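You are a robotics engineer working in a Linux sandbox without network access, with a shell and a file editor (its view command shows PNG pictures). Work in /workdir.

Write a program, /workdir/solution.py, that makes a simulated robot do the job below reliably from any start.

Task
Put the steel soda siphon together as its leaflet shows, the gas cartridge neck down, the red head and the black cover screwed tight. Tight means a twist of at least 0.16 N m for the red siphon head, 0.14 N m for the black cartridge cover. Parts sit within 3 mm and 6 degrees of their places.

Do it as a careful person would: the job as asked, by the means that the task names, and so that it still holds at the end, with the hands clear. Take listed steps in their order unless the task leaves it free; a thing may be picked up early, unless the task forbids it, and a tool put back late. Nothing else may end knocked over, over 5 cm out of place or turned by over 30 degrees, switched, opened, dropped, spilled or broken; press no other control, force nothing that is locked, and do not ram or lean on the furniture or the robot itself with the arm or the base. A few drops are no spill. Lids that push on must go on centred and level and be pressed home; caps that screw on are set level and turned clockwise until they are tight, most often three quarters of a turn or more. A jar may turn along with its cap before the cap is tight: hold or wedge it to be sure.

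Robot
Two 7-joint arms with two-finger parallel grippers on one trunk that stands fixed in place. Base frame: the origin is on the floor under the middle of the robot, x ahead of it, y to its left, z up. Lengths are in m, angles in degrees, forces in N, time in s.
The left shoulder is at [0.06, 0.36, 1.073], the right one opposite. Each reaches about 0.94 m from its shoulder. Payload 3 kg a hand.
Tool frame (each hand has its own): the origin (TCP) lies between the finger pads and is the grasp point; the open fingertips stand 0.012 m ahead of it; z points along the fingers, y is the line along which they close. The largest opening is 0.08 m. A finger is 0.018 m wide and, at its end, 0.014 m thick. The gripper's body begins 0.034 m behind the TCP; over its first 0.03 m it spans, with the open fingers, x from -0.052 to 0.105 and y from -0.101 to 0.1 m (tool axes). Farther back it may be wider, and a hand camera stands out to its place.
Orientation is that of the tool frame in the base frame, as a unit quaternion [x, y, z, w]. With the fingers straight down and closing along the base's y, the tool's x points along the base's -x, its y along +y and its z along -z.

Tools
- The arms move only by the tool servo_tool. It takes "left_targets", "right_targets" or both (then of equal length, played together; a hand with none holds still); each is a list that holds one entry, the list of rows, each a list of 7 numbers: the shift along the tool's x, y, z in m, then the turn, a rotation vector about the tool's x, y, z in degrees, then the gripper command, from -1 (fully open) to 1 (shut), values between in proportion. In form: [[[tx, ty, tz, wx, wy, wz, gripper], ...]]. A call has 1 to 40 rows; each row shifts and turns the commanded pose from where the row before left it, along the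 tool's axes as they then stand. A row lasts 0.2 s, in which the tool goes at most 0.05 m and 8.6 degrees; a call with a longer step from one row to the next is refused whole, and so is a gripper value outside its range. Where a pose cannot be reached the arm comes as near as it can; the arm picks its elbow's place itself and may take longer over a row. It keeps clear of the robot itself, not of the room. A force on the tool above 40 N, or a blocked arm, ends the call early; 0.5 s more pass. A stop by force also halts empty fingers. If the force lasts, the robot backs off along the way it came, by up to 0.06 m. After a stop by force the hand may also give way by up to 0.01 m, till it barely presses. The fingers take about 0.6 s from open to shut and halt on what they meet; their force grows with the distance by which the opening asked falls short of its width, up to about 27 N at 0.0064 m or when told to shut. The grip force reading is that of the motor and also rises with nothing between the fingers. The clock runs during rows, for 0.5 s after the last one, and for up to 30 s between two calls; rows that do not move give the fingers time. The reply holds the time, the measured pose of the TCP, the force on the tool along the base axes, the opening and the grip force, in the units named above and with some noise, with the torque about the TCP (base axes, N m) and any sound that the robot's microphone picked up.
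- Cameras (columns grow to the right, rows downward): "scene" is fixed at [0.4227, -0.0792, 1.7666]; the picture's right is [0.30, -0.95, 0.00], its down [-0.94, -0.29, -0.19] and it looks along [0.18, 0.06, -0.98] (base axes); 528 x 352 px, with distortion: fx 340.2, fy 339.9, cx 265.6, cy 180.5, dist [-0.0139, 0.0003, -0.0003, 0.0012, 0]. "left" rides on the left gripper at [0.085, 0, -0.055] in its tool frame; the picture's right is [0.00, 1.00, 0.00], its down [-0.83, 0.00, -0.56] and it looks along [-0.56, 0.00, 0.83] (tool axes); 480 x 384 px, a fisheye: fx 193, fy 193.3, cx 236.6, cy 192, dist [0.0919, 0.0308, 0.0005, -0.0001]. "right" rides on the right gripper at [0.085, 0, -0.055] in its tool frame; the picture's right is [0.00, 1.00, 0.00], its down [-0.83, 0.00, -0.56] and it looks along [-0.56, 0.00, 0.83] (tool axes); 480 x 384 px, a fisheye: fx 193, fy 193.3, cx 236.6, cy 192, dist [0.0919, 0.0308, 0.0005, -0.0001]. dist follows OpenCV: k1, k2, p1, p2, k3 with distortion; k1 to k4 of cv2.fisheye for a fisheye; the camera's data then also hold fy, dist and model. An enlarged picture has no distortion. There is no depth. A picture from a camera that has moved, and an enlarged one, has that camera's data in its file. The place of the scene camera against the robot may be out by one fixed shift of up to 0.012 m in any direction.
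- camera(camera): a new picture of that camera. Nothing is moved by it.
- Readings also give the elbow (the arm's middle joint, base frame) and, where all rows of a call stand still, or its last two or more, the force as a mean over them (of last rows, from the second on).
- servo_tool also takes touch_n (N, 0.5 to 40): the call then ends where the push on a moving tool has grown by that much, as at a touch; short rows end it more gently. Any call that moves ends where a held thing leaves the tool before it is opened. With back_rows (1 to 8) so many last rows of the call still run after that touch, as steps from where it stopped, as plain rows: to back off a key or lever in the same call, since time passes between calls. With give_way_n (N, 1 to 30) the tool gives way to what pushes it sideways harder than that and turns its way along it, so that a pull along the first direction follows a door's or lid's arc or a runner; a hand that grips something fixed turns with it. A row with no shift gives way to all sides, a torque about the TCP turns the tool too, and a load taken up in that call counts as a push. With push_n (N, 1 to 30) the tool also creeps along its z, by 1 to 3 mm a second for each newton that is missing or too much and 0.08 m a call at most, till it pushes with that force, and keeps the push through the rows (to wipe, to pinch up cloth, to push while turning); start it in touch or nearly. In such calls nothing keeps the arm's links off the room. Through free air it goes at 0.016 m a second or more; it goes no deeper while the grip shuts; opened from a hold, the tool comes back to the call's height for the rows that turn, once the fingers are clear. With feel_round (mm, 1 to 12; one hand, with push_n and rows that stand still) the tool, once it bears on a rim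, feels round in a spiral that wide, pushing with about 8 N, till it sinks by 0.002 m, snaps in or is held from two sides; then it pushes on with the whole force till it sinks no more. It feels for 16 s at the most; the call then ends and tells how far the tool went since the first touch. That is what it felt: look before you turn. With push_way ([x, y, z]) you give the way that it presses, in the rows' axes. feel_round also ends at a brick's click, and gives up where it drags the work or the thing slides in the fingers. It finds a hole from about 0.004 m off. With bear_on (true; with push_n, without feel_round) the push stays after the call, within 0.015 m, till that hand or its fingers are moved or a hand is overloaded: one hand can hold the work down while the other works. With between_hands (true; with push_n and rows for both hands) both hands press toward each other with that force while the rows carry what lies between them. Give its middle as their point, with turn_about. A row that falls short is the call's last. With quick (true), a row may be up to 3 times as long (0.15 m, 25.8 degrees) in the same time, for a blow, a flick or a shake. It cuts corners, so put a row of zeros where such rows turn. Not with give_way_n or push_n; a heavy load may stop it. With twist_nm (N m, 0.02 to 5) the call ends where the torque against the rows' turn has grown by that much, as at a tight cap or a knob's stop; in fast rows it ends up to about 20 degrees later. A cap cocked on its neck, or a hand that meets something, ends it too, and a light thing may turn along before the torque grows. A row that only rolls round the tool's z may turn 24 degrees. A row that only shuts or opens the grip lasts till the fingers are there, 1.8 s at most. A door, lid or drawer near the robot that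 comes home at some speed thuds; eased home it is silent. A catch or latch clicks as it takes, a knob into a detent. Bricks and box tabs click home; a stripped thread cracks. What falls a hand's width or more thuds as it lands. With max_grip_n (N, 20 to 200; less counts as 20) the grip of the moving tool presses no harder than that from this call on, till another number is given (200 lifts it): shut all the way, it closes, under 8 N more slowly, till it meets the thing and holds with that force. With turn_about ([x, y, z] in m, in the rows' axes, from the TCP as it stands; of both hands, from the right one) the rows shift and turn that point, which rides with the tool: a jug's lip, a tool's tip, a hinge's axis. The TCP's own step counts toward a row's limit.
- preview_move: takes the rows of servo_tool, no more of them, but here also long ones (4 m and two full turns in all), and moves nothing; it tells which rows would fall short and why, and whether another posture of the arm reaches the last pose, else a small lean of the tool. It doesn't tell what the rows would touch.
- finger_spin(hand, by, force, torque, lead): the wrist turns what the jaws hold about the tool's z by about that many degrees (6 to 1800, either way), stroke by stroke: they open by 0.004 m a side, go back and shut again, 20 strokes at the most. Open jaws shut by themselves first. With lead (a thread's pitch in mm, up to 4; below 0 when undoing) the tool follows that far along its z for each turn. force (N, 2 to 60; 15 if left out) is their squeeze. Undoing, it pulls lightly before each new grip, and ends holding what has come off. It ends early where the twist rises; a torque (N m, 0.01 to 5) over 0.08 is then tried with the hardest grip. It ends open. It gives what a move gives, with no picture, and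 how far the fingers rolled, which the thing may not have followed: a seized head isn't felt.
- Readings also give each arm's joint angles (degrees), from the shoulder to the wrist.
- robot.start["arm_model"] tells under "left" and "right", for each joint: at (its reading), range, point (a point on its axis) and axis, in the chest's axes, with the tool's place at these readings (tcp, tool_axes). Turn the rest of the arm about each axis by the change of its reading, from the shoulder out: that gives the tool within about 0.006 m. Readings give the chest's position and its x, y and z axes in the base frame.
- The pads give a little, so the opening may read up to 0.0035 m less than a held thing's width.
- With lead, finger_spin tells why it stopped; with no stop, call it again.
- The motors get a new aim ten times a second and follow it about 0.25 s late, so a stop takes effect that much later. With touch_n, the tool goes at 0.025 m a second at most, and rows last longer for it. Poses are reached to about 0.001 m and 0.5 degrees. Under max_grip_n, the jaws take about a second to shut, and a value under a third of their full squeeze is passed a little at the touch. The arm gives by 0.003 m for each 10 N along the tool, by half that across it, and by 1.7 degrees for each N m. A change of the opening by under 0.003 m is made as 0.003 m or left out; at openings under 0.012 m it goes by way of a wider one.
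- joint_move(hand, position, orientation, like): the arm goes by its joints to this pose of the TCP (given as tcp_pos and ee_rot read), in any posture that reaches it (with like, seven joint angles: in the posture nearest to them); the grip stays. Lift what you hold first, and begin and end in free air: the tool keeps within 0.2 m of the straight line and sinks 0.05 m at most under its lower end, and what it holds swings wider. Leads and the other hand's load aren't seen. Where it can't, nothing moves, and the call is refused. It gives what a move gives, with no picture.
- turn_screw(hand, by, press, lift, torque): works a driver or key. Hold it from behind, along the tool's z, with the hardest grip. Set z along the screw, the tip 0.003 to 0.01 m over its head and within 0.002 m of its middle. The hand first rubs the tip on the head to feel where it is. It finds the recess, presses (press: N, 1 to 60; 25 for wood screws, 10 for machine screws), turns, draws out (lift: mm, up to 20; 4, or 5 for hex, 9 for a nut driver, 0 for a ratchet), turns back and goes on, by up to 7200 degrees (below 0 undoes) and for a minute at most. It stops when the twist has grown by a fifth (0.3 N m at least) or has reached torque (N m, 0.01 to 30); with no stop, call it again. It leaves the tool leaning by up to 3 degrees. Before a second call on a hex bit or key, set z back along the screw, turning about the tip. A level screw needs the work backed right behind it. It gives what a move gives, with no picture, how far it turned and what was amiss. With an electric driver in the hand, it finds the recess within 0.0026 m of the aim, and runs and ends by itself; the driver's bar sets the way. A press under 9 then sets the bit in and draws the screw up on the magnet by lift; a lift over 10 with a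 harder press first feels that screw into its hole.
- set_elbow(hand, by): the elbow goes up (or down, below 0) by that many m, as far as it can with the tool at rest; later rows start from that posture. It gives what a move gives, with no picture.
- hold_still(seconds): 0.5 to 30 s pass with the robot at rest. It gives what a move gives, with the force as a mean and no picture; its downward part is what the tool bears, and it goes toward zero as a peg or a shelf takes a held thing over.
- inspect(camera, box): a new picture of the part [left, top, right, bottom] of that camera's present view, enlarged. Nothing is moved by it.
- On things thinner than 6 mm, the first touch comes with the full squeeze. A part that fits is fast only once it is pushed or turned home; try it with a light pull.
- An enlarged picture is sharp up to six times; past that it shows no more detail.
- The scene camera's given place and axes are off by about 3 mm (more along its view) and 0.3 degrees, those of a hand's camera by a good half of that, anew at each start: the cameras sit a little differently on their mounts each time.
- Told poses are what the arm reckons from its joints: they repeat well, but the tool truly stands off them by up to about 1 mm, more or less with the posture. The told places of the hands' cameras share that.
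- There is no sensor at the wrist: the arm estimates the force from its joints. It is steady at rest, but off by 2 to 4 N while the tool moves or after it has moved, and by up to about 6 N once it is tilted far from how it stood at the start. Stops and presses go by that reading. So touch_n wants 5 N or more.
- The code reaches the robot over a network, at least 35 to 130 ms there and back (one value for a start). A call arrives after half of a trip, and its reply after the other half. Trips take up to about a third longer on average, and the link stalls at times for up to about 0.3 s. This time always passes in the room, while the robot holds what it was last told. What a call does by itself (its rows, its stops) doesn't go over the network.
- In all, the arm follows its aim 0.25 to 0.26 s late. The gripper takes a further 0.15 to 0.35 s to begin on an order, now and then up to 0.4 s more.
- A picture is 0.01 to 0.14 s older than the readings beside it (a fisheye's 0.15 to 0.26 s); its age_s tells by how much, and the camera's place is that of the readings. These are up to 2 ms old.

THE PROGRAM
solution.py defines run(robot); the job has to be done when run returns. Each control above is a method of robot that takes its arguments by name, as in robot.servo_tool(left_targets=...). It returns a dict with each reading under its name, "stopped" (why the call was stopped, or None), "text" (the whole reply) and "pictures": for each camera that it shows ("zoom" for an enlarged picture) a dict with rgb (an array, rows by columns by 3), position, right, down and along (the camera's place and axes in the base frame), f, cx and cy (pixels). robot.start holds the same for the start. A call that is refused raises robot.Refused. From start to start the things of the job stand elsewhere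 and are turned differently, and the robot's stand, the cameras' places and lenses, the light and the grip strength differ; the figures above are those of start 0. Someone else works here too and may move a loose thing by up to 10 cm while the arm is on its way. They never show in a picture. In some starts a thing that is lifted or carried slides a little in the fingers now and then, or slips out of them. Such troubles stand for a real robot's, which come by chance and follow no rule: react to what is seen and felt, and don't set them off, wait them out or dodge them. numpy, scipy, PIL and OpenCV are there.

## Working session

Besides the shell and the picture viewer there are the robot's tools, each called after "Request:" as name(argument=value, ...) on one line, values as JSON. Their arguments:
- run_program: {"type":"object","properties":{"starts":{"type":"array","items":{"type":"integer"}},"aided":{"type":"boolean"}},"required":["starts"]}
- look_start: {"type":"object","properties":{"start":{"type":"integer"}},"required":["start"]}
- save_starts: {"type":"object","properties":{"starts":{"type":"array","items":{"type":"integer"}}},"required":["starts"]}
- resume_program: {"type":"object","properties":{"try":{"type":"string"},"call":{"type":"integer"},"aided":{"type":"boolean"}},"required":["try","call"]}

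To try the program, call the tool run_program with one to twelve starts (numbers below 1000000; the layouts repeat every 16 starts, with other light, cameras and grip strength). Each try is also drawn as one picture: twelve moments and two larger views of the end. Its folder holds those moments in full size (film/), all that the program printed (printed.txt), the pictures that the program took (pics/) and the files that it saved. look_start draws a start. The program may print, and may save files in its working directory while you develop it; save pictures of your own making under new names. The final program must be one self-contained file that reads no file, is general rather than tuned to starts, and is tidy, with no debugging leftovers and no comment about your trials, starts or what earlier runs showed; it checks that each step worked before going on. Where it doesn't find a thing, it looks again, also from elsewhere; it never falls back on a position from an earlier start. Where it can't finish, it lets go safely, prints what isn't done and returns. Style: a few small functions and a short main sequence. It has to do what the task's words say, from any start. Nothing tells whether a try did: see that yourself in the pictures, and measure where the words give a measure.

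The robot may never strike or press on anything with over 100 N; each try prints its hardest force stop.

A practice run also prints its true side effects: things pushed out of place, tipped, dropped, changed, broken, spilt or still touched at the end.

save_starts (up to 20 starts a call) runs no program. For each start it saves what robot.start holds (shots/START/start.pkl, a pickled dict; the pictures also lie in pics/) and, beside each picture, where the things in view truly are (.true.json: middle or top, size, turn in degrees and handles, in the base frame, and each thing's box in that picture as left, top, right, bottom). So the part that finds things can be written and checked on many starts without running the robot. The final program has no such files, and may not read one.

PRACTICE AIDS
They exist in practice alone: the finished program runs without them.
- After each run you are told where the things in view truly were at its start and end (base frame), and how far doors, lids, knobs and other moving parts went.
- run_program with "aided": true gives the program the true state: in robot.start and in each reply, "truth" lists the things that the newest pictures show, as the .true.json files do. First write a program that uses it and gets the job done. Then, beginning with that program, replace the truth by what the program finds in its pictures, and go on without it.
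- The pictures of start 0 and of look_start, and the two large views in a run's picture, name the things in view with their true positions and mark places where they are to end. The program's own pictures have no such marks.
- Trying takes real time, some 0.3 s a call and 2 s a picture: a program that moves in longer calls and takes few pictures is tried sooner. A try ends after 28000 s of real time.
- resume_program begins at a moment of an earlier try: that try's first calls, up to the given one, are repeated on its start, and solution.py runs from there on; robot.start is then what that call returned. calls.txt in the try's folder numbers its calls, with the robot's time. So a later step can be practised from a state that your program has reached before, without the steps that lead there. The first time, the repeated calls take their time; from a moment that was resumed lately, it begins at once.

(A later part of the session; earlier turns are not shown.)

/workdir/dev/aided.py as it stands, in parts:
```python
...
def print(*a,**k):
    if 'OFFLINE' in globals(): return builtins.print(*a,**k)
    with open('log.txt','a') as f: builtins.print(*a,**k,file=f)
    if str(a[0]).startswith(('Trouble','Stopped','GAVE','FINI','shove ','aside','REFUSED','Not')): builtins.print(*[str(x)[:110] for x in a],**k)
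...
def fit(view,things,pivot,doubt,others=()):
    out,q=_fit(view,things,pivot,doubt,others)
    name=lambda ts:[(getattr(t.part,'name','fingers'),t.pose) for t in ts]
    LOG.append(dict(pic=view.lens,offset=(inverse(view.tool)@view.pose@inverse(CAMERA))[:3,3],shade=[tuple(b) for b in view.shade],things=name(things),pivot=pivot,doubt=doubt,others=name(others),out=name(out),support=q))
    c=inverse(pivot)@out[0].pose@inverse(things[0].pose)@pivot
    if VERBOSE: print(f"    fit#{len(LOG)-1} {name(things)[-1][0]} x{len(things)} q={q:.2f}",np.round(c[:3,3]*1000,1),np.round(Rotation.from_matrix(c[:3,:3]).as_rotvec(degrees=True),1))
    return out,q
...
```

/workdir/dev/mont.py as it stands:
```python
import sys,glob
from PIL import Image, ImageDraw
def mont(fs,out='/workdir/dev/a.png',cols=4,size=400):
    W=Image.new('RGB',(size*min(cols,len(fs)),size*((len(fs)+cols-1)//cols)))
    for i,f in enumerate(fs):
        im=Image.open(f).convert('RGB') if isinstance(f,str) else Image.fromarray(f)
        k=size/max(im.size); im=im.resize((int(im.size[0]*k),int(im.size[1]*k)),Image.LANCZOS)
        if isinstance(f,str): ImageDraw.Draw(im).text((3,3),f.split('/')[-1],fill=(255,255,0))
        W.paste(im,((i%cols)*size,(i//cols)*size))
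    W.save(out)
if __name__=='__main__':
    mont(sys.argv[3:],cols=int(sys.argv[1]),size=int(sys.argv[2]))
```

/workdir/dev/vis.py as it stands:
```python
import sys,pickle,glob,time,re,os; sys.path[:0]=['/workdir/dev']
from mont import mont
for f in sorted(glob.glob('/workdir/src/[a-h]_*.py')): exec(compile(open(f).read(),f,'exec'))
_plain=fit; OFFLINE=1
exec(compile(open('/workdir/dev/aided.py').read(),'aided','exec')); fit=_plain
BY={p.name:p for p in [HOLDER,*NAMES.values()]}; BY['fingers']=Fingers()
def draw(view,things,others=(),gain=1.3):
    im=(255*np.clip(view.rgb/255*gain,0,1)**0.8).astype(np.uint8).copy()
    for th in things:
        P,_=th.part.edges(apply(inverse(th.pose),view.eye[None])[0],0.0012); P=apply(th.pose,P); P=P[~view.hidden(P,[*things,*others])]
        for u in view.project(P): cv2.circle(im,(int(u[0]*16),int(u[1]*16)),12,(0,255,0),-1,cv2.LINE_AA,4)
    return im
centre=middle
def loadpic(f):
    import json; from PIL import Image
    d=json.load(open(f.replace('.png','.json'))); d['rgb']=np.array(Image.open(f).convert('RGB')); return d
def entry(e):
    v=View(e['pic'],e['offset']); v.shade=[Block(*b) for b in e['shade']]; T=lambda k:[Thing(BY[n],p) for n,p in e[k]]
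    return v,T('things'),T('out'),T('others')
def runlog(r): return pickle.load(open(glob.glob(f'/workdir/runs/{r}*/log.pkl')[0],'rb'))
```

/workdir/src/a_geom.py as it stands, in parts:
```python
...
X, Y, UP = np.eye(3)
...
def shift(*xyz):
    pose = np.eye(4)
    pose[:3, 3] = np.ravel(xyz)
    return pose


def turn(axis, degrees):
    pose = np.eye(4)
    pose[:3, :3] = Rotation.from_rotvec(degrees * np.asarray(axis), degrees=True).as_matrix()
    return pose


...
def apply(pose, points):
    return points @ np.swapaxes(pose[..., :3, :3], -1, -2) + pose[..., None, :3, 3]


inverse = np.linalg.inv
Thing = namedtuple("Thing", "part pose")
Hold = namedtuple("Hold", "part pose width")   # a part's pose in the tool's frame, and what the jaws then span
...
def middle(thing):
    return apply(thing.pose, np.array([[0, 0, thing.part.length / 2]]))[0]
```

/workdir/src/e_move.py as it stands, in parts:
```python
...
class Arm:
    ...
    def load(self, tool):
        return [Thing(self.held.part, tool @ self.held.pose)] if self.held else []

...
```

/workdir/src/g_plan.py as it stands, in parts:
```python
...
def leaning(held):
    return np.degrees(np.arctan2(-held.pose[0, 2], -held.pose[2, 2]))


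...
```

Request:
run_program(starts=[61,62,63,72,80,65], aided=true)

```text
start 61: the program ran to its end; ended at 962 s after 636 calls; force stops 0; side effects: none; picture: runs/047_start61/film.png
truly, at the start (base frame, m): steel siphon flask middle [0.716, -0.044, 0.822], turned 89.0 degrees; white level sleeve middle [0.762, 0.111, 0.864], turned -95.0 degrees; blue riser tube middle [0.818, 0.106, 0.824], turned -95.0 degrees; siphon gasket middle [0.62, 0.113, 0.744], turned 41.0 degrees; brass gas valve middle [0.623, -0.009, 0.756], turned -142.0 degrees; gas cartridge middle [0.532, 0.006, 0.773], turned 73.0 degrees; red siphon head middle [0.832, -0.005, 0.76], turned -108.0 degrees; black cartridge cover middle [0.792, -0.161, 0.756], turned 168.0 degrees; empanada middle [0.647, 0.275, 0.759], turned -86.0 degrees; empanada middle [0.73, 0.275, 0.759], turned -93.0 degrees; baking tray middle [0.725, 0.275, 0.745], turned -90.0 degrees; tube holder middle [0.79, 0.109, 0.81], turned -95.0 degrees; empanada box left front ear middle [0.596, 0.442, 0.741], turned to -0.0 degrees (shut 90.0, open 0.0); empanada middle [0.813, 0.275, 0.759], turned -88.0 degrees; empanada box inner wall middle [0.725, 0.393, 0.741], turned to 0.0 degrees (shut 90.0, open 0.0); empanada box wall top middle [0.725, 0.418, 0.741], turned to -0.0 degrees (shut 90.0, open 0.0)
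truly, at the end (base frame, m): steel siphon flask middle [0.588, -0.175, 0.822], turned -15.0 degrees; white level sleeve middle [0.589, -0.175, 0.889], turned 120.0 degrees; blue riser tube middle [0.588, -0.175, 0.858], turned 120.0 degrees; siphon gasket middle [0.588, -0.175, 0.92], turned -104.0 degrees; brass gas valve middle [0.589, -0.175, 0.951], turned -166.0 degrees; gas cartridge middle [0.589, -0.174, 0.98], turned 6.0 degrees; red siphon head middle [0.587, -0.173, 0.925], turned -56.0 degrees; black cartridge cover middle [0.588, -0.175, 0.984], turned -116.0 degrees; empanada box left front ear middle [0.596, 0.442, 0.741], turned to -0.0 degrees (shut 90.0, open 0.0); empanada box left side middle [0.596, 0.543, 0.741], turned to 0.0 degrees (shut 90.0, open 0.0)
truly, parts that move: empanada box left front ear turns from 90 (shut) to 0 (open) degrees: -0 at the start, -0 to -0 on the way, -0 at the end; empanada box inner wall turns from 90 (shut) to 0 (open) degrees: 0 at the start, 0 to 0 on the way, 0 at the end; empanada box wall top turns from 90 (shut) to 0 (open) degrees: -0 at the start, -0 to -0 on the way, -0 at the end; empanada box left side turns from 90 (shut) to 0 (open) degrees: 0 at the start, 0 to 0 on the way, 0 at the end; empanada box front wall turns from 90 (shut) to 0 (open) degrees: -0 at the start, -0 to -0 on the way, -0 at the end
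Trouble: the red head does not sit in the hand as it should
Trouble: the red head does not go in
FINISHED

start 62: the program ran to its end; ended at 842 s after 519 calls; force stops 0; side effects: none; picture: runs/047_start62/film.png
truly, at the start (base frame, m): steel siphon flask middle [0.682, -0.035, 0.822], turned -97.0 degrees; white level sleeve middle [0.692, 0.083, 0.864], turned -80.0 degrees; blue riser tube middle [0.748, 0.093, 0.824], turned -80.0 degrees; siphon gasket middle [0.568, -0.15, 0.744], turned -159.0 degrees; brass gas valve middle [0.725, -0.212, 0.756], turned 66.0 degrees; gas cartridge middle [0.67, 0.179, 0.773], turned 8.0 degrees; red siphon head middle [0.524, 0.1, 0.76], turned -17.0 degrees; black cartridge cover middle [0.761, -0.135, 0.756], turned -132.0 degrees; cartridge holder middle [0.655, -0.165, 0.753], turned -90.0 degrees; empanada middle [0.597, 0.275, 0.759], turned -86.0 degrees; empanada middle [0.68, 0.275, 0.759], turned -93.0 degrees; baking tray middle [0.675, 0.275, 0.745], turned -90.0 degrees; empanada box left front ear middle [0.546, 0.442, 0.741], turned to -0.0 degrees (shut 90.0, open 0.0); tube holder middle [0.72, 0.088, 0.81], turned -80.0 degrees; empanada box inner wall middle [0.675, 0.393, 0.741], turned to 0.0 degrees (shut 90.0, open 0.0)
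truly, at the end (base frame, m): steel siphon flask middle [0.712, -0.015, 0.822], turned -118.0 degrees; white level sleeve middle [0.713, -0.015, 0.889], turned -132.0 degrees; blue riser tube middle [0.713, -0.015, 0.858], turned -122.0 degrees; brass gas valve middle [0.712, -0.015, 0.951], turned 67.0 degrees; gas cartridge middle [0.713, -0.015, 0.98], turned 8.0 degrees; red siphon head middle [0.71, -0.014, 0.925], turned -35.0 degrees; black cartridge cover middle [0.712, -0.015, 0.984], turned 143.0 degrees; empanada box left front ear middle [0.546, 0.442, 0.741], turned to -0.0 degrees (shut 90.0, open 0.0); empanada box left side middle [0.546, 0.543, 0.741], turned to 0.0 degrees (shut 90.0, open 0.0)
truly, parts that move: empanada box left front ear turns from 90 (shut) to 0 (open) degrees: -0 at the start, -0 to -0 on the way, -0 at the end; empanada box inner wall turns from 90 (shut) to 0 (open) degrees: 0 at the start, 0 to 0 on the way, 0 at the end; empanada box wall top turns from 90 (shut) to 0 (open) degrees: -0 at the start, -0 to -0 on the way, -0 at the end; empanada box front wall turns from 90 (shut) to 0 (open) degrees: -0 at the start, -0 to -0 on the way, -0 at the end; empanada box left side turns from 90 (shut) to 0 (open) degrees: 0 at the start, 0 to 0 on the way, 0 at the end
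FINISHED

start 63: the program ran to its end; ended at 846 s after 562 calls; force stops 0; side effects: none; picture: runs/047_start63/film.png
truly, at the start (base frame, m): steel siphon flask middle [0.691, 0.061, 0.822], turned -101.0 degrees; white level sleeve middle [0.602, 0.192, 0.864], turned -102.0 degrees; blue riser tube middle [0.657, 0.181, 0.824], turned -102.0 degrees; siphon gasket middle [0.711, -0.13, 0.744], turned -15.0 degrees; brass gas valve middle [0.739, 0.158, 0.756], turned 166.0 degrees; gas cartridge middle [0.843, 0.194, 0.773], turned -86.0 degrees; red siphon head middle [0.545, 0.024, 0.76], turned 72.0 degrees; black cartridge cover middle [0.812, -0.08, 0.756], turned -152.0 degrees; cartridge holder middle [0.655, -0.065, 0.753], turned -90.0 degrees; empanada middle [0.597, 0.375, 0.759], turned -86.0 degrees; tube holder middle [0.629, 0.186, 0.81], turned -102.0 degrees; empanada middle [0.68, 0.375, 0.759], turned -93.0 degrees; baking tray middle [0.675, 0.375, 0.745], turned -90.0 degrees; empanada box left front ear middle [0.546, 0.542, 0.741], turned to -0.0 degrees (shut 90.0, open 0.0); empanada box inner wall middle [0.675, 0.493, 0.741], turned to 0.0 degrees (shut 90.0, open 0.0)
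truly, at the end (base frame, m): steel siphon flask middle [0.702, 0.061, 0.822], turned -177.0 degrees; white level sleeve middle [0.702, 0.06, 0.889], turned 168.0 degrees; blue riser tube middle [0.702, 0.061, 0.858], turned 178.0 degrees; siphon gasket middle [0.702, 0.061, 0.92], turned -97.0 degrees; gas cartridge middle [0.701, 0.06, 0.98], turned -72.0 degrees; red siphon head middle [0.701, 0.058, 0.925], turned 71.0 degrees; black cartridge cover middle [0.702, 0.061, 0.984], turned 131.0 degrees; empanada middle [0.597, 0.375, 0.759], turned -86.0 degrees; empanada box left front ear middle [0.546, 0.542, 0.741], turned to -0.0 degrees (shut 90.0, open 0.0)
truly, parts that move: empanada box left front ear turns from 90 (shut) to 0 (open) degrees: -0 at the start, -0 to -0 on the way, -0 at the end; empanada box inner wall turns from 90 (shut) to 0 (open) degrees: 0 at the start, 0 to 0 on the way, 0 at the end; empanada box wall top turns from 90 (shut) to 0 (open) degrees: -0 at the start, -0 to -0 on the way, -0 at the end
Trouble: the gas cartridge is not to be seen
FINISHED

start 72: the program ran to its end; ended at 711 s after 608 calls; force stops 0; side effects: ss head on the floor; picture: runs/047_start72/film.png
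truly, at the start (base frame, m): steel siphon flask middle [0.814, -0.147, 0.822], turned -171.0 degrees; white level sleeve middle [0.728, 0.085, 0.864], turned -125.0 degrees; blue riser tube middle [0.774, 0.054, 0.824], turned -125.0 degrees; siphon gasket middle [0.56, -0.157, 0.744], turned 108.0 degrees; brass gas valve middle [0.666, -0.045, 0.756], turned -84.0 degrees; gas cartridge middle [0.582, 0.065, 0.773], turned -132.0 degrees; red siphon head middle [0.602, -0.066, 0.76], turned -91.0 degrees; black cartridge cover middle [0.638, -0.226, 0.756], turned -92.0 degrees; cartridge holder middle [0.705, -0.215, 0.753], turned -90.0 degrees; empanada middle [0.647, 0.225, 0.759], turned -86.0 degrees; empanada middle [0.73, 0.225, 0.759], turned -93.0 degrees; tube holder middle [0.751, 0.069, 0.81], turned -125.0 degrees; empanada box left front ear middle [0.596, 0.392, 0.741], turned to -0.0 degrees (shut 90.0, open 0.0); baking tray middle [0.725, 0.225, 0.745], turned -90.0 degrees
truly, at the end (base frame, m): steel siphon flask middle [0.755, -0.126, 0.822], turned -171.0 degrees; white level sleeve middle [0.755, -0.126, 0.889], turned -156.0 degrees; blue riser tube middle [0.755, -0.126, 0.858], turned -151.0 degrees; siphon gasket middle [0.756, -0.126, 0.92], turned 109.0 degrees; brass gas valve middle [0.666, -0.045, 0.756], turned -84.0 degrees; gas cartridge middle [0.582, 0.065, 0.773], turned -132.0 degrees; black cartridge cover middle [0.638, -0.226, 0.756], turned -92.0 degrees; empanada box left front ear middle [0.596, 0.392, 0.741], turned to -0.0 degrees (shut 90.0, open 0.0); empanada box left side middle [0.596, 0.493, 0.741], turned to 0.0 degrees (shut 90.0, open 0.0)
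truly, parts that move: empanada box left front ear turns from 90 (shut) to 0 (open) degrees: -0 at the start, -0 to -0 on the way, -0 at the end; empanada box inner wall turns from 90 (shut) to 0 (open) degrees: 0 at the start, 0 to 0 on the way, 0 at the end; empanada box wall top turns from 90 (shut) to 0 (open) degrees: -0 at the start, -0 to -0 on the way, -0 at the end; empanada box front wall turns from 90 (shut) to 0 (open) degrees: -0 at the start, -0 to -0 on the way, -0 at the end; empanada box left side turns from 90 (shut) to 0 (open) degrees: 0 at the start, 0 to 0 on the way, 0 at the end
Trouble: stopped in row 12 (left hand): the held thing left the tool; the commanded pose is now the measured one
Trouble: the siphon is not where it was
Trouble: the siphon is not where it was
Trouble: the siphon is not where it was
Trouble: the siphon is not where it was
Trouble: the siphon is not where it was
Trouble: the siphon is not where it was
Trouble: the siphon is not where it was
Stopped: the siphon is not where it was
Not done: the red head is not in its place
Not done: the brass valve is not in its place
Not done: the gas cartridge is not in its place
Not done: the black cover is not in its place
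FINISHED

start 80: the program ran to its end; ended at 815 s after 522 calls; force stops 0; side effects: none; picture: runs/047_start80/film.png
truly, at the start (base frame, m): steel siphon flask middle [0.619, -0.069, 0.822], turned 106.0 degrees; white level sleeve middle [0.736, 0.046, 0.864], turned -88.0 degrees; blue riser tube middle [0.792, 0.048, 0.824], turned -88.0 degrees; siphon gasket middle [0.758, -0.229, 0.744], turned 133.0 degrees; brass gas valve middle [0.541, -0.176, 0.756], turned 177.0 degrees; gas cartridge middle [0.618, 0.142, 0.773], turned -106.0 degrees; red siphon head middle [0.788, -0.126, 0.76], turned 85.0 degrees; black cartridge cover middle [0.538, -0.056, 0.756], turned -92.0 degrees; tube holder middle [0.764, 0.047, 0.81], turned -88.0 degrees; empanada middle [0.68, 0.275, 0.759], turned -93.0 degrees; empanada middle [0.597, 0.275, 0.759], turned -86.0 degrees; baking tray middle [0.675, 0.275, 0.745], turned -90.0 degrees; empanada middle [0.763, 0.275, 0.759], turned -88.0 degrees; cartridge holder middle [0.655, -0.165, 0.753], turned -90.0 degrees; empanada box inner wall middle [0.675, 0.393, 0.741], turned to 0.0 degrees (shut 90.0, open 0.0); empanada box wall top middle [0.675, 0.418, 0.741], turned to -0.0 degrees (shut 90.0, open 0.0)
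truly, at the end (base frame, m): steel siphon flask middle [0.662, 0.005, 0.822], turned 178.0 degrees; white level sleeve middle [0.662, 0.006, 0.889], turned -23.0 degrees; blue riser tube middle [0.662, 0.006, 0.857], turned -56.0 degrees; siphon gasket middle [0.662, 0.006, 0.92], turned -122.0 degrees; gas cartridge middle [0.662, 0.005, 0.98], turned -141.0 degrees; red siphon head middle [0.663, 0.003, 0.925], turned 129.0 degrees; black cartridge cover middle [0.662, 0.005, 0.984], turned 22.0 degrees; empanada box left front ear middle [0.546, 0.442, 0.741], turned to -0.0 degrees (shut 90.0, open 0.0); empanada box left side middle [0.546, 0.543, 0.741], turned to 0.0 degrees (shut 90.0, open 0.0)
truly, parts that move: empanada box inner wall turns from 90 (shut) to 0 (open) degrees: 0 at the start, 0 to 0 on the way, 0 at the end; empanada box wall top turns from 90 (shut) to 0 (open) degrees: -0 at the start, -0 to -0 on the way, -0 at the end; empanada box left front ear turns from 90 (shut) to 0 (open) degrees: -0 at the start, -0 to -0 on the way, -0 at the end; empanada box front wall turns from 90 (shut) to 0 (open) degrees: -0 at the start, -0 to -0 on the way, -0 at the end; empanada box left side turns from 90 (shut) to 0 (open) degrees: 0 at the start, 0 to 0 on the way, 0 at the end
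FINISHED

start 65: the program ran to its end; ended at 989 s after 615 calls; force stops 0; side effects: none; picture: runs/047_start65/film.png
truly, at the start (base frame, m): steel siphon flask middle [0.741, 0.052, 0.822], turned -168.0 degrees; white level sleeve middle [0.758, 0.164, 0.864], turned -95.0 degrees; blue riser tube middle [0.814, 0.159, 0.824], turned -95.0 degrees; siphon gasket middle [0.743, 0.256, 0.744], turned 14.0 degrees; brass gas valve middle [0.631, -0.097, 0.756], turned 44.0 degrees; gas cartridge middle [0.886, 0.183, 0.773], turned 83.0 degrees; red siphon head middle [0.624, 0.079, 0.772], turned -74.0 degrees; black cartridge cover middle [0.878, 0.05, 0.756], turned 33.0 degrees; empanada middle [0.697, 0.375, 0.759], turned -86.0 degrees; tube holder middle [0.786, 0.161, 0.81], turned -95.0 degrees; empanada middle [0.78, 0.375, 0.759], turned -93.0 degrees; baking tray middle [0.775, 0.375, 0.745], turned -90.0 degrees; empanada box left front ear middle [0.646, 0.542, 0.741], turned to -0.0 degrees (shut 90.0, open 0.0); cartridge holder middle [0.755, -0.065, 0.753], turned -90.0 degrees; empanada box inner wall middle [0.775, 0.493, 0.741], turned to 0.0 degrees (shut 90.0, open 0.0); empanada middle [0.863, 0.375, 0.759], turned -88.0 degrees
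truly, at the end (base frame, m): steel siphon flask middle [0.639, 0.187, 0.822], turned 129.0 degrees; white level sleeve middle [0.639, 0.187, 0.889], turned 179.0 degrees; blue riser tube middle [0.639, 0.187, 0.858], turned -169.0 degrees; siphon gasket middle [0.639, 0.187, 0.92], turned -42.0 degrees; brass gas valve middle [0.639, 0.187, 0.951], turned 37.0 degrees; gas cartridge middle [0.64, 0.187, 0.98], turned 16.0 degrees; red siphon head middle [0.641, 0.189, 0.925], turned -143.0 degrees; black cartridge cover middle [0.639, 0.187, 0.984], turned -93.0 degrees
truly, parts that move: empanada box left front ear turns from 90 (shut) to 0 (open) degrees: -0 at the start, -0 to -0 on the way, -0 at the end; empanada box inner wall turns from 90 (shut) to 0 (open) degrees: 0 at the start, 0 to 0 on the way, 0 at the end; empanada box wall top turns from 90 (shut) to 0 (open) degrees: -0 at the start, -0 to -0 on the way, -0 at the end; empanada box front wall turns from 90 (shut) to 0 (open) degrees: -0 at the start, -0 to -0 on the way, -0 at the end
Trouble: the red head is not to be seen
aside black cover left -135 0.032 3.76
FINISHED
```

```bash
cd /workdir; cat dev/lg.sh; sed -n '/@done gasket/,/survey2/p' runs/047_start72/log.txt | cut -c1-200; n=$(grep -o "STOP [0-9]*" runs/047_start72/log.txt | head -1 | cut -d' ' -f2); sed -n "$((n-12)),$((n+2))p" runs/047_start72/calls.txt | cut -c1-200; echo; sed -n '/@done gasket/,/@set red/p' runs/047_start61/log.txt | cut -c1-220
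```

```text
#!/bin/bash
# lg.sh run_start [from-pattern]
sed 's/np.float64//g; s/array//g; s/; the commanded pose is now the measured one//' /workdir/runs/$1/log.txt | grep -v "as much as was\|^  find\|^@done\|TRUE" | sed -n "/${2:-.}/,\$p" | cut -c1-${3:-170}
@done gasket call 206
fetch red head left lean 45 2.65
  close 0.71 [ 0.63 -1.5   0.  ]
  gap 0.0238 28.5
  getaway [0. 0. 0.] inf inf
STOP 218 servo_tool stopped in row 12 (left hand): the held thing left the tool; the commanded pose is now the measured one
SOUND 218 heard: thud
Trouble: stopped in row 12 (left hand): the held thing left the tool; the commanded pose is now the measured one
SOUND 219 heard: thud, thud
  find flask 0.2 0.63
  find red head 0.19 0.17
  find red head 0.18 0.24
  find red head 0.17 0.22
  find red head 0.17 0.2
  find black cover 0.55 0.7
  find brass valve 0.5 0.82
  find gas cartridge 0.68 0.82
SURVEY errors  flask 2/0 valve 1/0 ridge 1/0 cover 2/0 holder 1
@survey2 call 276
206 278.9 s camera
207 282.2 s joint_move
208 284.0 s joint_move
209 285.8 s joint_move
210 287.5 s joint_move
211 288.6 s servo_tool
212 291.4 s servo_tool
213 292.4 s hold_still
214 292.5 s inspect
215 296.2 s servo_tool
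216 297.6 s servo_tool
217 298.7 s servo_tool
218 301.5 s servo_tool
219 302.6 s hold_still
220 303.7 s servo_tool

@done gasket call 221
fetch red head right lean -90 4.3
  close 0.69 [0.33 0.32 0.  ]
  gap 0.0234 35.0
  getaway [0. 0. 0.] 1.4 1.4
  load [(np.float64(0.32), np.float64(0.2), array([-1.79,  1.76,  0.31])), (np.float64(0.37), np.float64(2.4), array([-5.12,  4.89, -0.57])), (np.float64(0.3), np.float64(10.5), array([ 2.21, -1.42, -1.74]))]
Trouble: the red head does not sit in the hand as it should
  find flask 0.14 0.69
  find black cover 0.63 0.75
  find brass valve 0.54 0.86
  find gas cartridge 0.44 0.77
SURVEY errors  flask 3/0 valve 2/0 ridge 2/0 cover 3/1 holder 2
@survey2 call 276
  vantage [ 0.    0.04  0.   40.  ] 1.31
  siphon 0.49 [-0.81  4.64 -0.66]
  load [(np.float64(0.3), np.float64(0.1), array([-0.13,  0.44, -0.39])), (np.float64(0.3), np.float64(1.0), array([-0.09,  0.22, -0.7 ])), (np.float64(0.52), np.float64(4.5), array([ -0.01,   1.17, -15.07]))]
  set at 28.7 [0.06 0.25] True
Trouble: the red head does not go in
  find flask 0.17 0.69
  find black cover 0.65 0.77
  find brass valve 0.57 0.87
  find gas cartridge 0.45 0.77
SURVEY errors  flask 2/0 valve 2/0 ridge 2/0 cover 4/1 holder 2
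@survey3 call 339
  vantage [ 0.04  0.08  0.   40.  ] 1.48
  siphon 0.48 [-0.73  3.72 -0.76]
  load [(np.float64(0.49), np.float64(0.2), array([-0.09,  0.33,  0.4 ])), (np.float64(0.6), np.float64(5.1), array([-0.02, -0.27,  1.95])), (np.float64(0.61), np.float64(5.2), array([-0.03, -0.27,  1.98]))]
  set at 8.5 [ 0.17 -0.16] True
@set red head call 359
```

View /workdir/runs/047_start72/film.png

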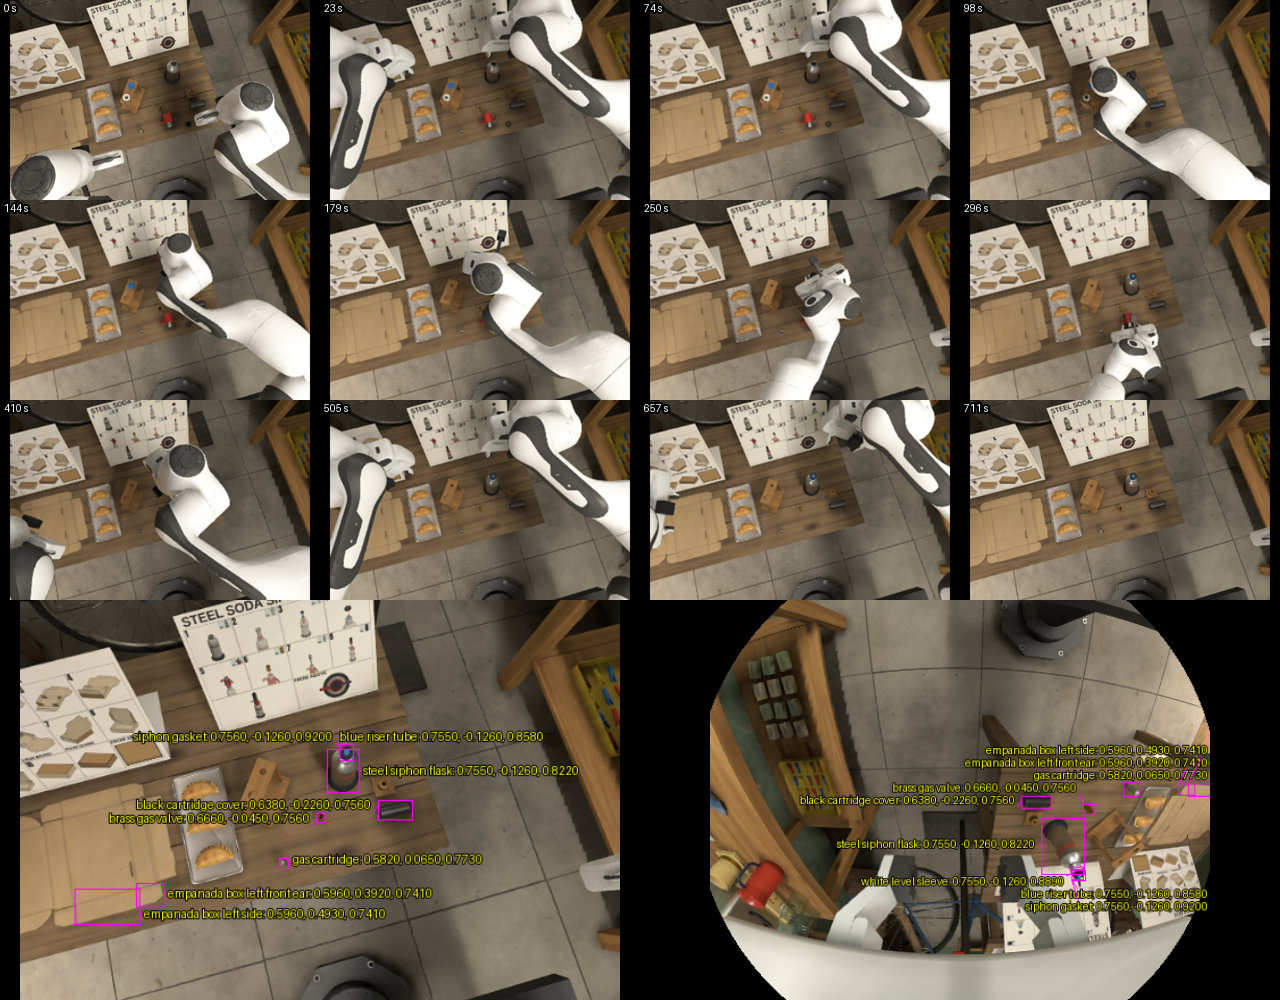

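```bash
cd /workdir/dev; cat showfits.py; sed -n '12,30p' vis.py; python3 - <<'EOF'
import pickle
L=pickle.load(open('/workdir/runs/047_start61/log.pkl','rb'))
print([(i,round(l['support'],2),l['doubt'][0]) for i,l in enumerate(L) if l['things'][-1][0]=='red head' and len(l['things'])==1 and l['doubt'][1]==0.4])
EOF
```

```text
from vis import *
L=runlog(sys.argv[1]); idx=[int(a) for a in sys.argv[2:]] or range(len(L)); ims=[]
for i in idx:
    v,th,out,oth=entry(L[i]); im=draw(v,out,oth); cv2.putText(im,f"{i} q={L[i]['support']:.2f}",(5,25),0,0.8,(255,255,0),2); ims.append(im)
n=len(ims); mont(ims,cols=4 if n<=12 else 6,size=480 if n<=8 else 400 if n<=12 else 320)
    return im
centre=middle
def loadpic(f):
    import json; from PIL import Image
    d=json.load(open(f.replace('.png','.json'))); d['rgb']=np.array(Image.open(f).convert('RGB')); return d
def entry(e):
    v=View(e['pic'],e['offset']); v.shade=[Block(*b) for b in e['shade']]; T=lambda k:[Thing(BY[n],p) for n,p in e[k]]
    return v,T('things'),T('out'),T('others')
def runlog(r): return pickle.load(open(glob.glob(f'/workdir/runs/{r}*/log.pkl')[0],'rb'))
[(54, np.float64(0.32), 2), (55, np.float64(0.37), 3), (56, np.float64(0.3), 7), (70, np.float64(0.3), 2), (71, np.float64(0.3), 3), (72, np.float64(0.52), 7), (86, np.float64(0.49), 2), (87, np.float64(0.6), 3), (88, np.float64(0.61), 7)]
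```

```bash
cd /workdir/dev; python3 showfits.py 047_start61 54 72 86 88
```

```text
(no output)
```

View /workdir/dev/a.png

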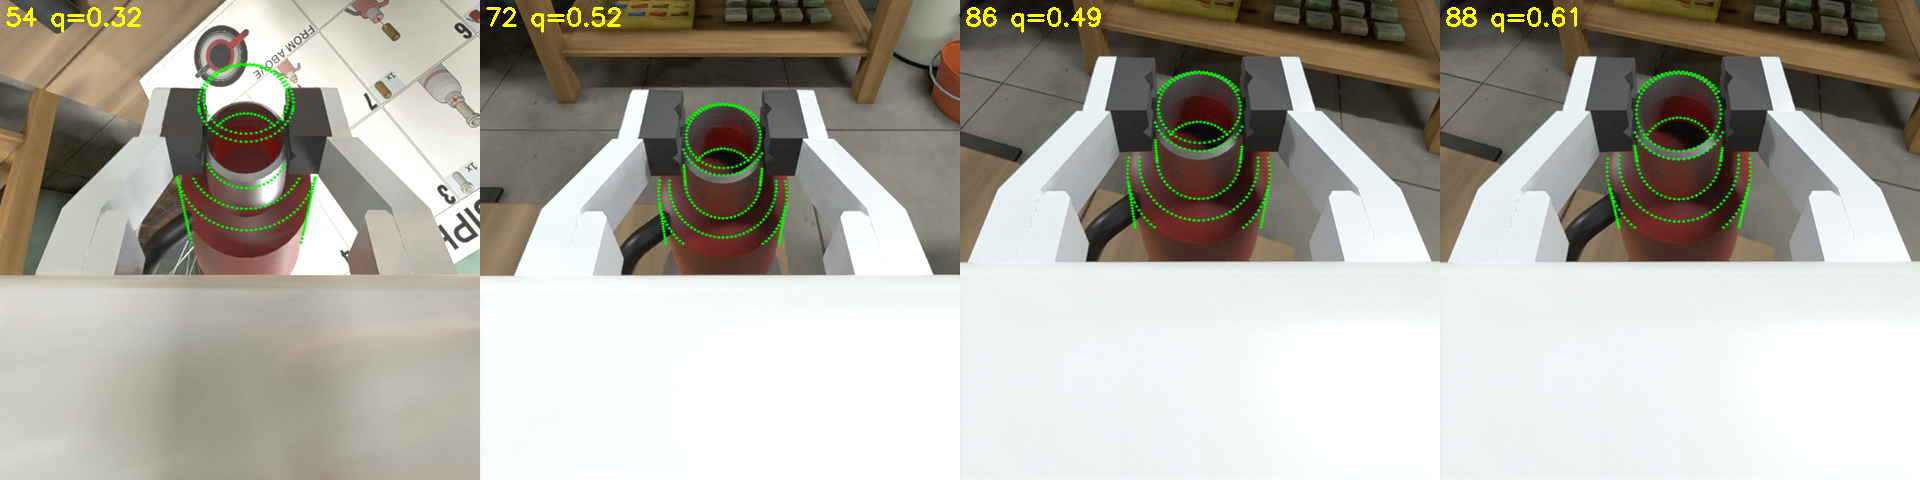

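```bash
cd /workdir/dev; cat > t35.py <<'EOF'
from vis import *
L=runlog(sys.argv[1]); ims=[]
for i in map(int,sys.argv[2:]):
    v,th,out,oth=entry(L[i]); part,pose=th[0]; res=[]
    for sw in (-40,-20,0,20,40):
        p=v.tool@turn(Y,sw)@inverse(v.tool)@pose
        t,q=fit(v,[Thing(part,p)],v.tool,(5,0.4,5,0.5,8,0.5)); t,q=fit(v,t,v.tool,(2,0.4,2,0.5,3,0.5))
        h=Hold(part,inverse(v.tool)@t[0].pose,0); res.append((q,t)); print(i,sw,round(q,2),round(leaning(h),1),apply(inverse(h.pose),np.zeros((1,3)))[0]*1000)
    q,t=max(res,key=lambda r:r[0]); im=draw(v,t); cv2.putText(im,f"{i} q={q:.2f}",(5,25),0,0.8,(255,255,0),2); ims.append(im)
mont(ims,cols=4,size=480)
EOF
python3 t35.py 047_start61 54 70 86
```

```text
54 -40 0.35 -141.0 [ 5.43 -0.02 45.89]
54 -20 0.59 -89.2 [ 2.62  0.04 67.2 ]
54 0 0.37 -92.1 [ 4.33  0.07 45.81]
54 20 0.45 -67.6 [ 2.84  0.11 55.73]
54 40 0.43 -64.2 [ 1.54  0.17 48.23]
70 -40 0.43 -138.8 [ 8.98 -0.02 50.18]
70 -20 0.6 -88.8 [ 2.42  0.   66.92]
70 0 0.34 -87.8 [ 1.77 -0.07 44.64]
70 20 0.43 -63.6 [ 1.6   0.04 55.86]
70 40 0.42 -63.5 [ 1.57  0.03 55.74]
86 -40 0.32 -139.7 [ 7.92  0.23 70.78]
86 -20 0.34 -103.3 [ 6.1  -0.14 74.87]
86 0 0.61 -89.3 [ 2.39  0.01 66.7 ]
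86 20 0.61 -89.3 [ 2.36  0.01 66.66]
86 40 0.34 -72.0 [ 4.   -0.15 79.1 ]
```

```bash
cd /workdir/dev; cat > t36.py <<'EOF'
from vis import *
for f in sorted(glob.glob('/workdir/runs/04[347]_start*/log.pkl'))[int(sys.argv[1])::2]:
    L=pickle.load(open(f,'rb'))
    for i,l in enumerate(L):
        if tuple(l['doubt'])!=(2,0.4,2,0.5,0.3,0.5): continue
        v,th,out,oth=entry(l); part,pose=th[0]; old=[L[i+k]['support'] for k in range(3)]
        new=[fit(v,[Thing(part,shift(0.011*v.tool[:3,:3]@w)@pose)],v.tool,(4,0.4,4,0.5,5,0.5)) for w in (X,-X,UP,-UP)]
        t,q=max(new,key=lambda r:r[1]); k=next(k for k in range(3) if old[k]>max(old)-0.04); o=entry(L[i+k])[2][0]
        d=v.tool[:3,:3].T@(middle(t[0])-middle(o))*1000
        if q>old[k]+0.03 or old[k]<0.55: print(f[14:25],i,part.name[-6:],round(leaning(Hold(part,inverse(v.tool)@pose,0))),np.round(old,2),k,round(q,2),d.round(1),flush=True)
        else: print('same')
EOF
export OMP_NUM_THREADS=1; python3 t36.py 0 > /tmp/a1 & python3 t36.py 1 > /tmp/a2; wait; cat /tmp/a1 /tmp/a2 | grep -c same; cat /tmp/a1 /tmp/a2 | grep -v same
```

```text
234
043_start49 77 tridge 30 [0.63 0.66 0.63] 0 0.67 [ 0.5 -0.  -0.2]
043_start52 67 gasket -45 [0.5  0.53 0.53] 0 0.54 [-0. -0. -0.]
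043_start52 71 gasket -45 [0.53 0.53 0.53] 0 0.54 [-0.1 -0.   0.1]
043_start52 77 d head 60 [0.71 0.74 0.74] 0 0.75 [-0.1 -0.   0. ]
044_start63 60 r tube 15 [0.57 0.6  0.57] 0 0.6 [-1.8  0.2  0.5]
044_start63 65 gasket -45 [0.52 0.52 0.53] 0 0.55 [ 0. -0. -0.]
044_start63 69 gasket -45 [0.46 0.45 0.45] 0 0.49 [0.  0.  0.2]
044_start69 98  cover -135 [0.72 0.75 0.72] 0 0.76 [-0.3  0.   0.1]
047_start61 54 d head -90 [0.32 0.37 0.3 ] 1 0.59 [-20.6   0.2  -1. ]
047_start61 70 d head -90 [0.3  0.3  0.52] 2 0.62 [2.  0.2 0.7]
047_start61 121  cover -90 [0.69 0.71 0.7 ] 0 0.72 [0.1 0.  0. ]
047_start63 70 r tube 15 [0.63 0.65 0.65] 0 0.66 [-0.8 -0.1  0.2]
047_start63 79 gasket -45 [0.48 0.46 0.46] 0 0.48 [ 0.7  0.1 -0.7]
047_start63 83 gasket -45 [0.51 0.49 0.5 ] 0 0.51 [ 0.8  0.1 -0.4]
047_start63 105  valve 30 [0.88 0.9  0.91] 0 0.91 [ 0.  0. -0.]
043_start50 48 gasket 0 [0.54 0.55 0.52] 0 0.54 [ 0.4 -0.  -0.3]
043_start50 90  cover -75 [0.39 0.76 0.76] 1 0.81 [ 0.  0. -0.]
043_start50 94  cover -70 [0.71 0.71 0.71] 0 0.76 [ 0. -0. -0.]
044_start60 87 gasket -30 [0.54 0.53 0.54] 0 0.54 [ 0.7  0.  -0.5]
044_start60 91 gasket -30 [0.48 0.51 0.5 ] 0 0.52 [ 0.6  0.  -0.4]
044_start62 83 r tube 14 [0.63 0.66 0.67] 0 0.68 [-0.9  0.1  0.1]
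044_start62 128 gasket -45 [0.53 0.54 0.55] 0 0.55 [-0.1  0.   0.1]
044_start62 132 gasket -45 [0.49 0.5  0.45] 0 0.47 [ 0.6  0.1 -0.5]
044_start62 138 d head 45 [0.77 0.8  0.8 ] 0 0.81 [-0.  -0.  -0.1]
044_start67 54 d head -90 [0.59 0.63 0.62] 0 0.63 [-0.7  0.  -0. ]
047_start62 44 gasket -45 [0.52 0.55 0.56] 1 0.56 [ 0.  0. -0.]
047_start62 48 gasket -46 [0.52 0.51 0.47] 0 0.49 [-0.1 -0.   0.1]
047_start65 79 gasket 0 [0.51 0.53 0.51] 0 0.52 [ 0.4 -0.  -0.3]
047_start65 110 tridge 30 [0.7  0.73 0.73] 0 0.75 [ 0.5 -0.  -0.3]
047_start80 44 gasket -45 [0.49 0.53 0.48] 0 0.5 [ 0.4  0.1 -0.4]
047_start80 48 gasket -45 [0.5  0.54 0.53] 1 0.54 [-0.  0.  0.]
```

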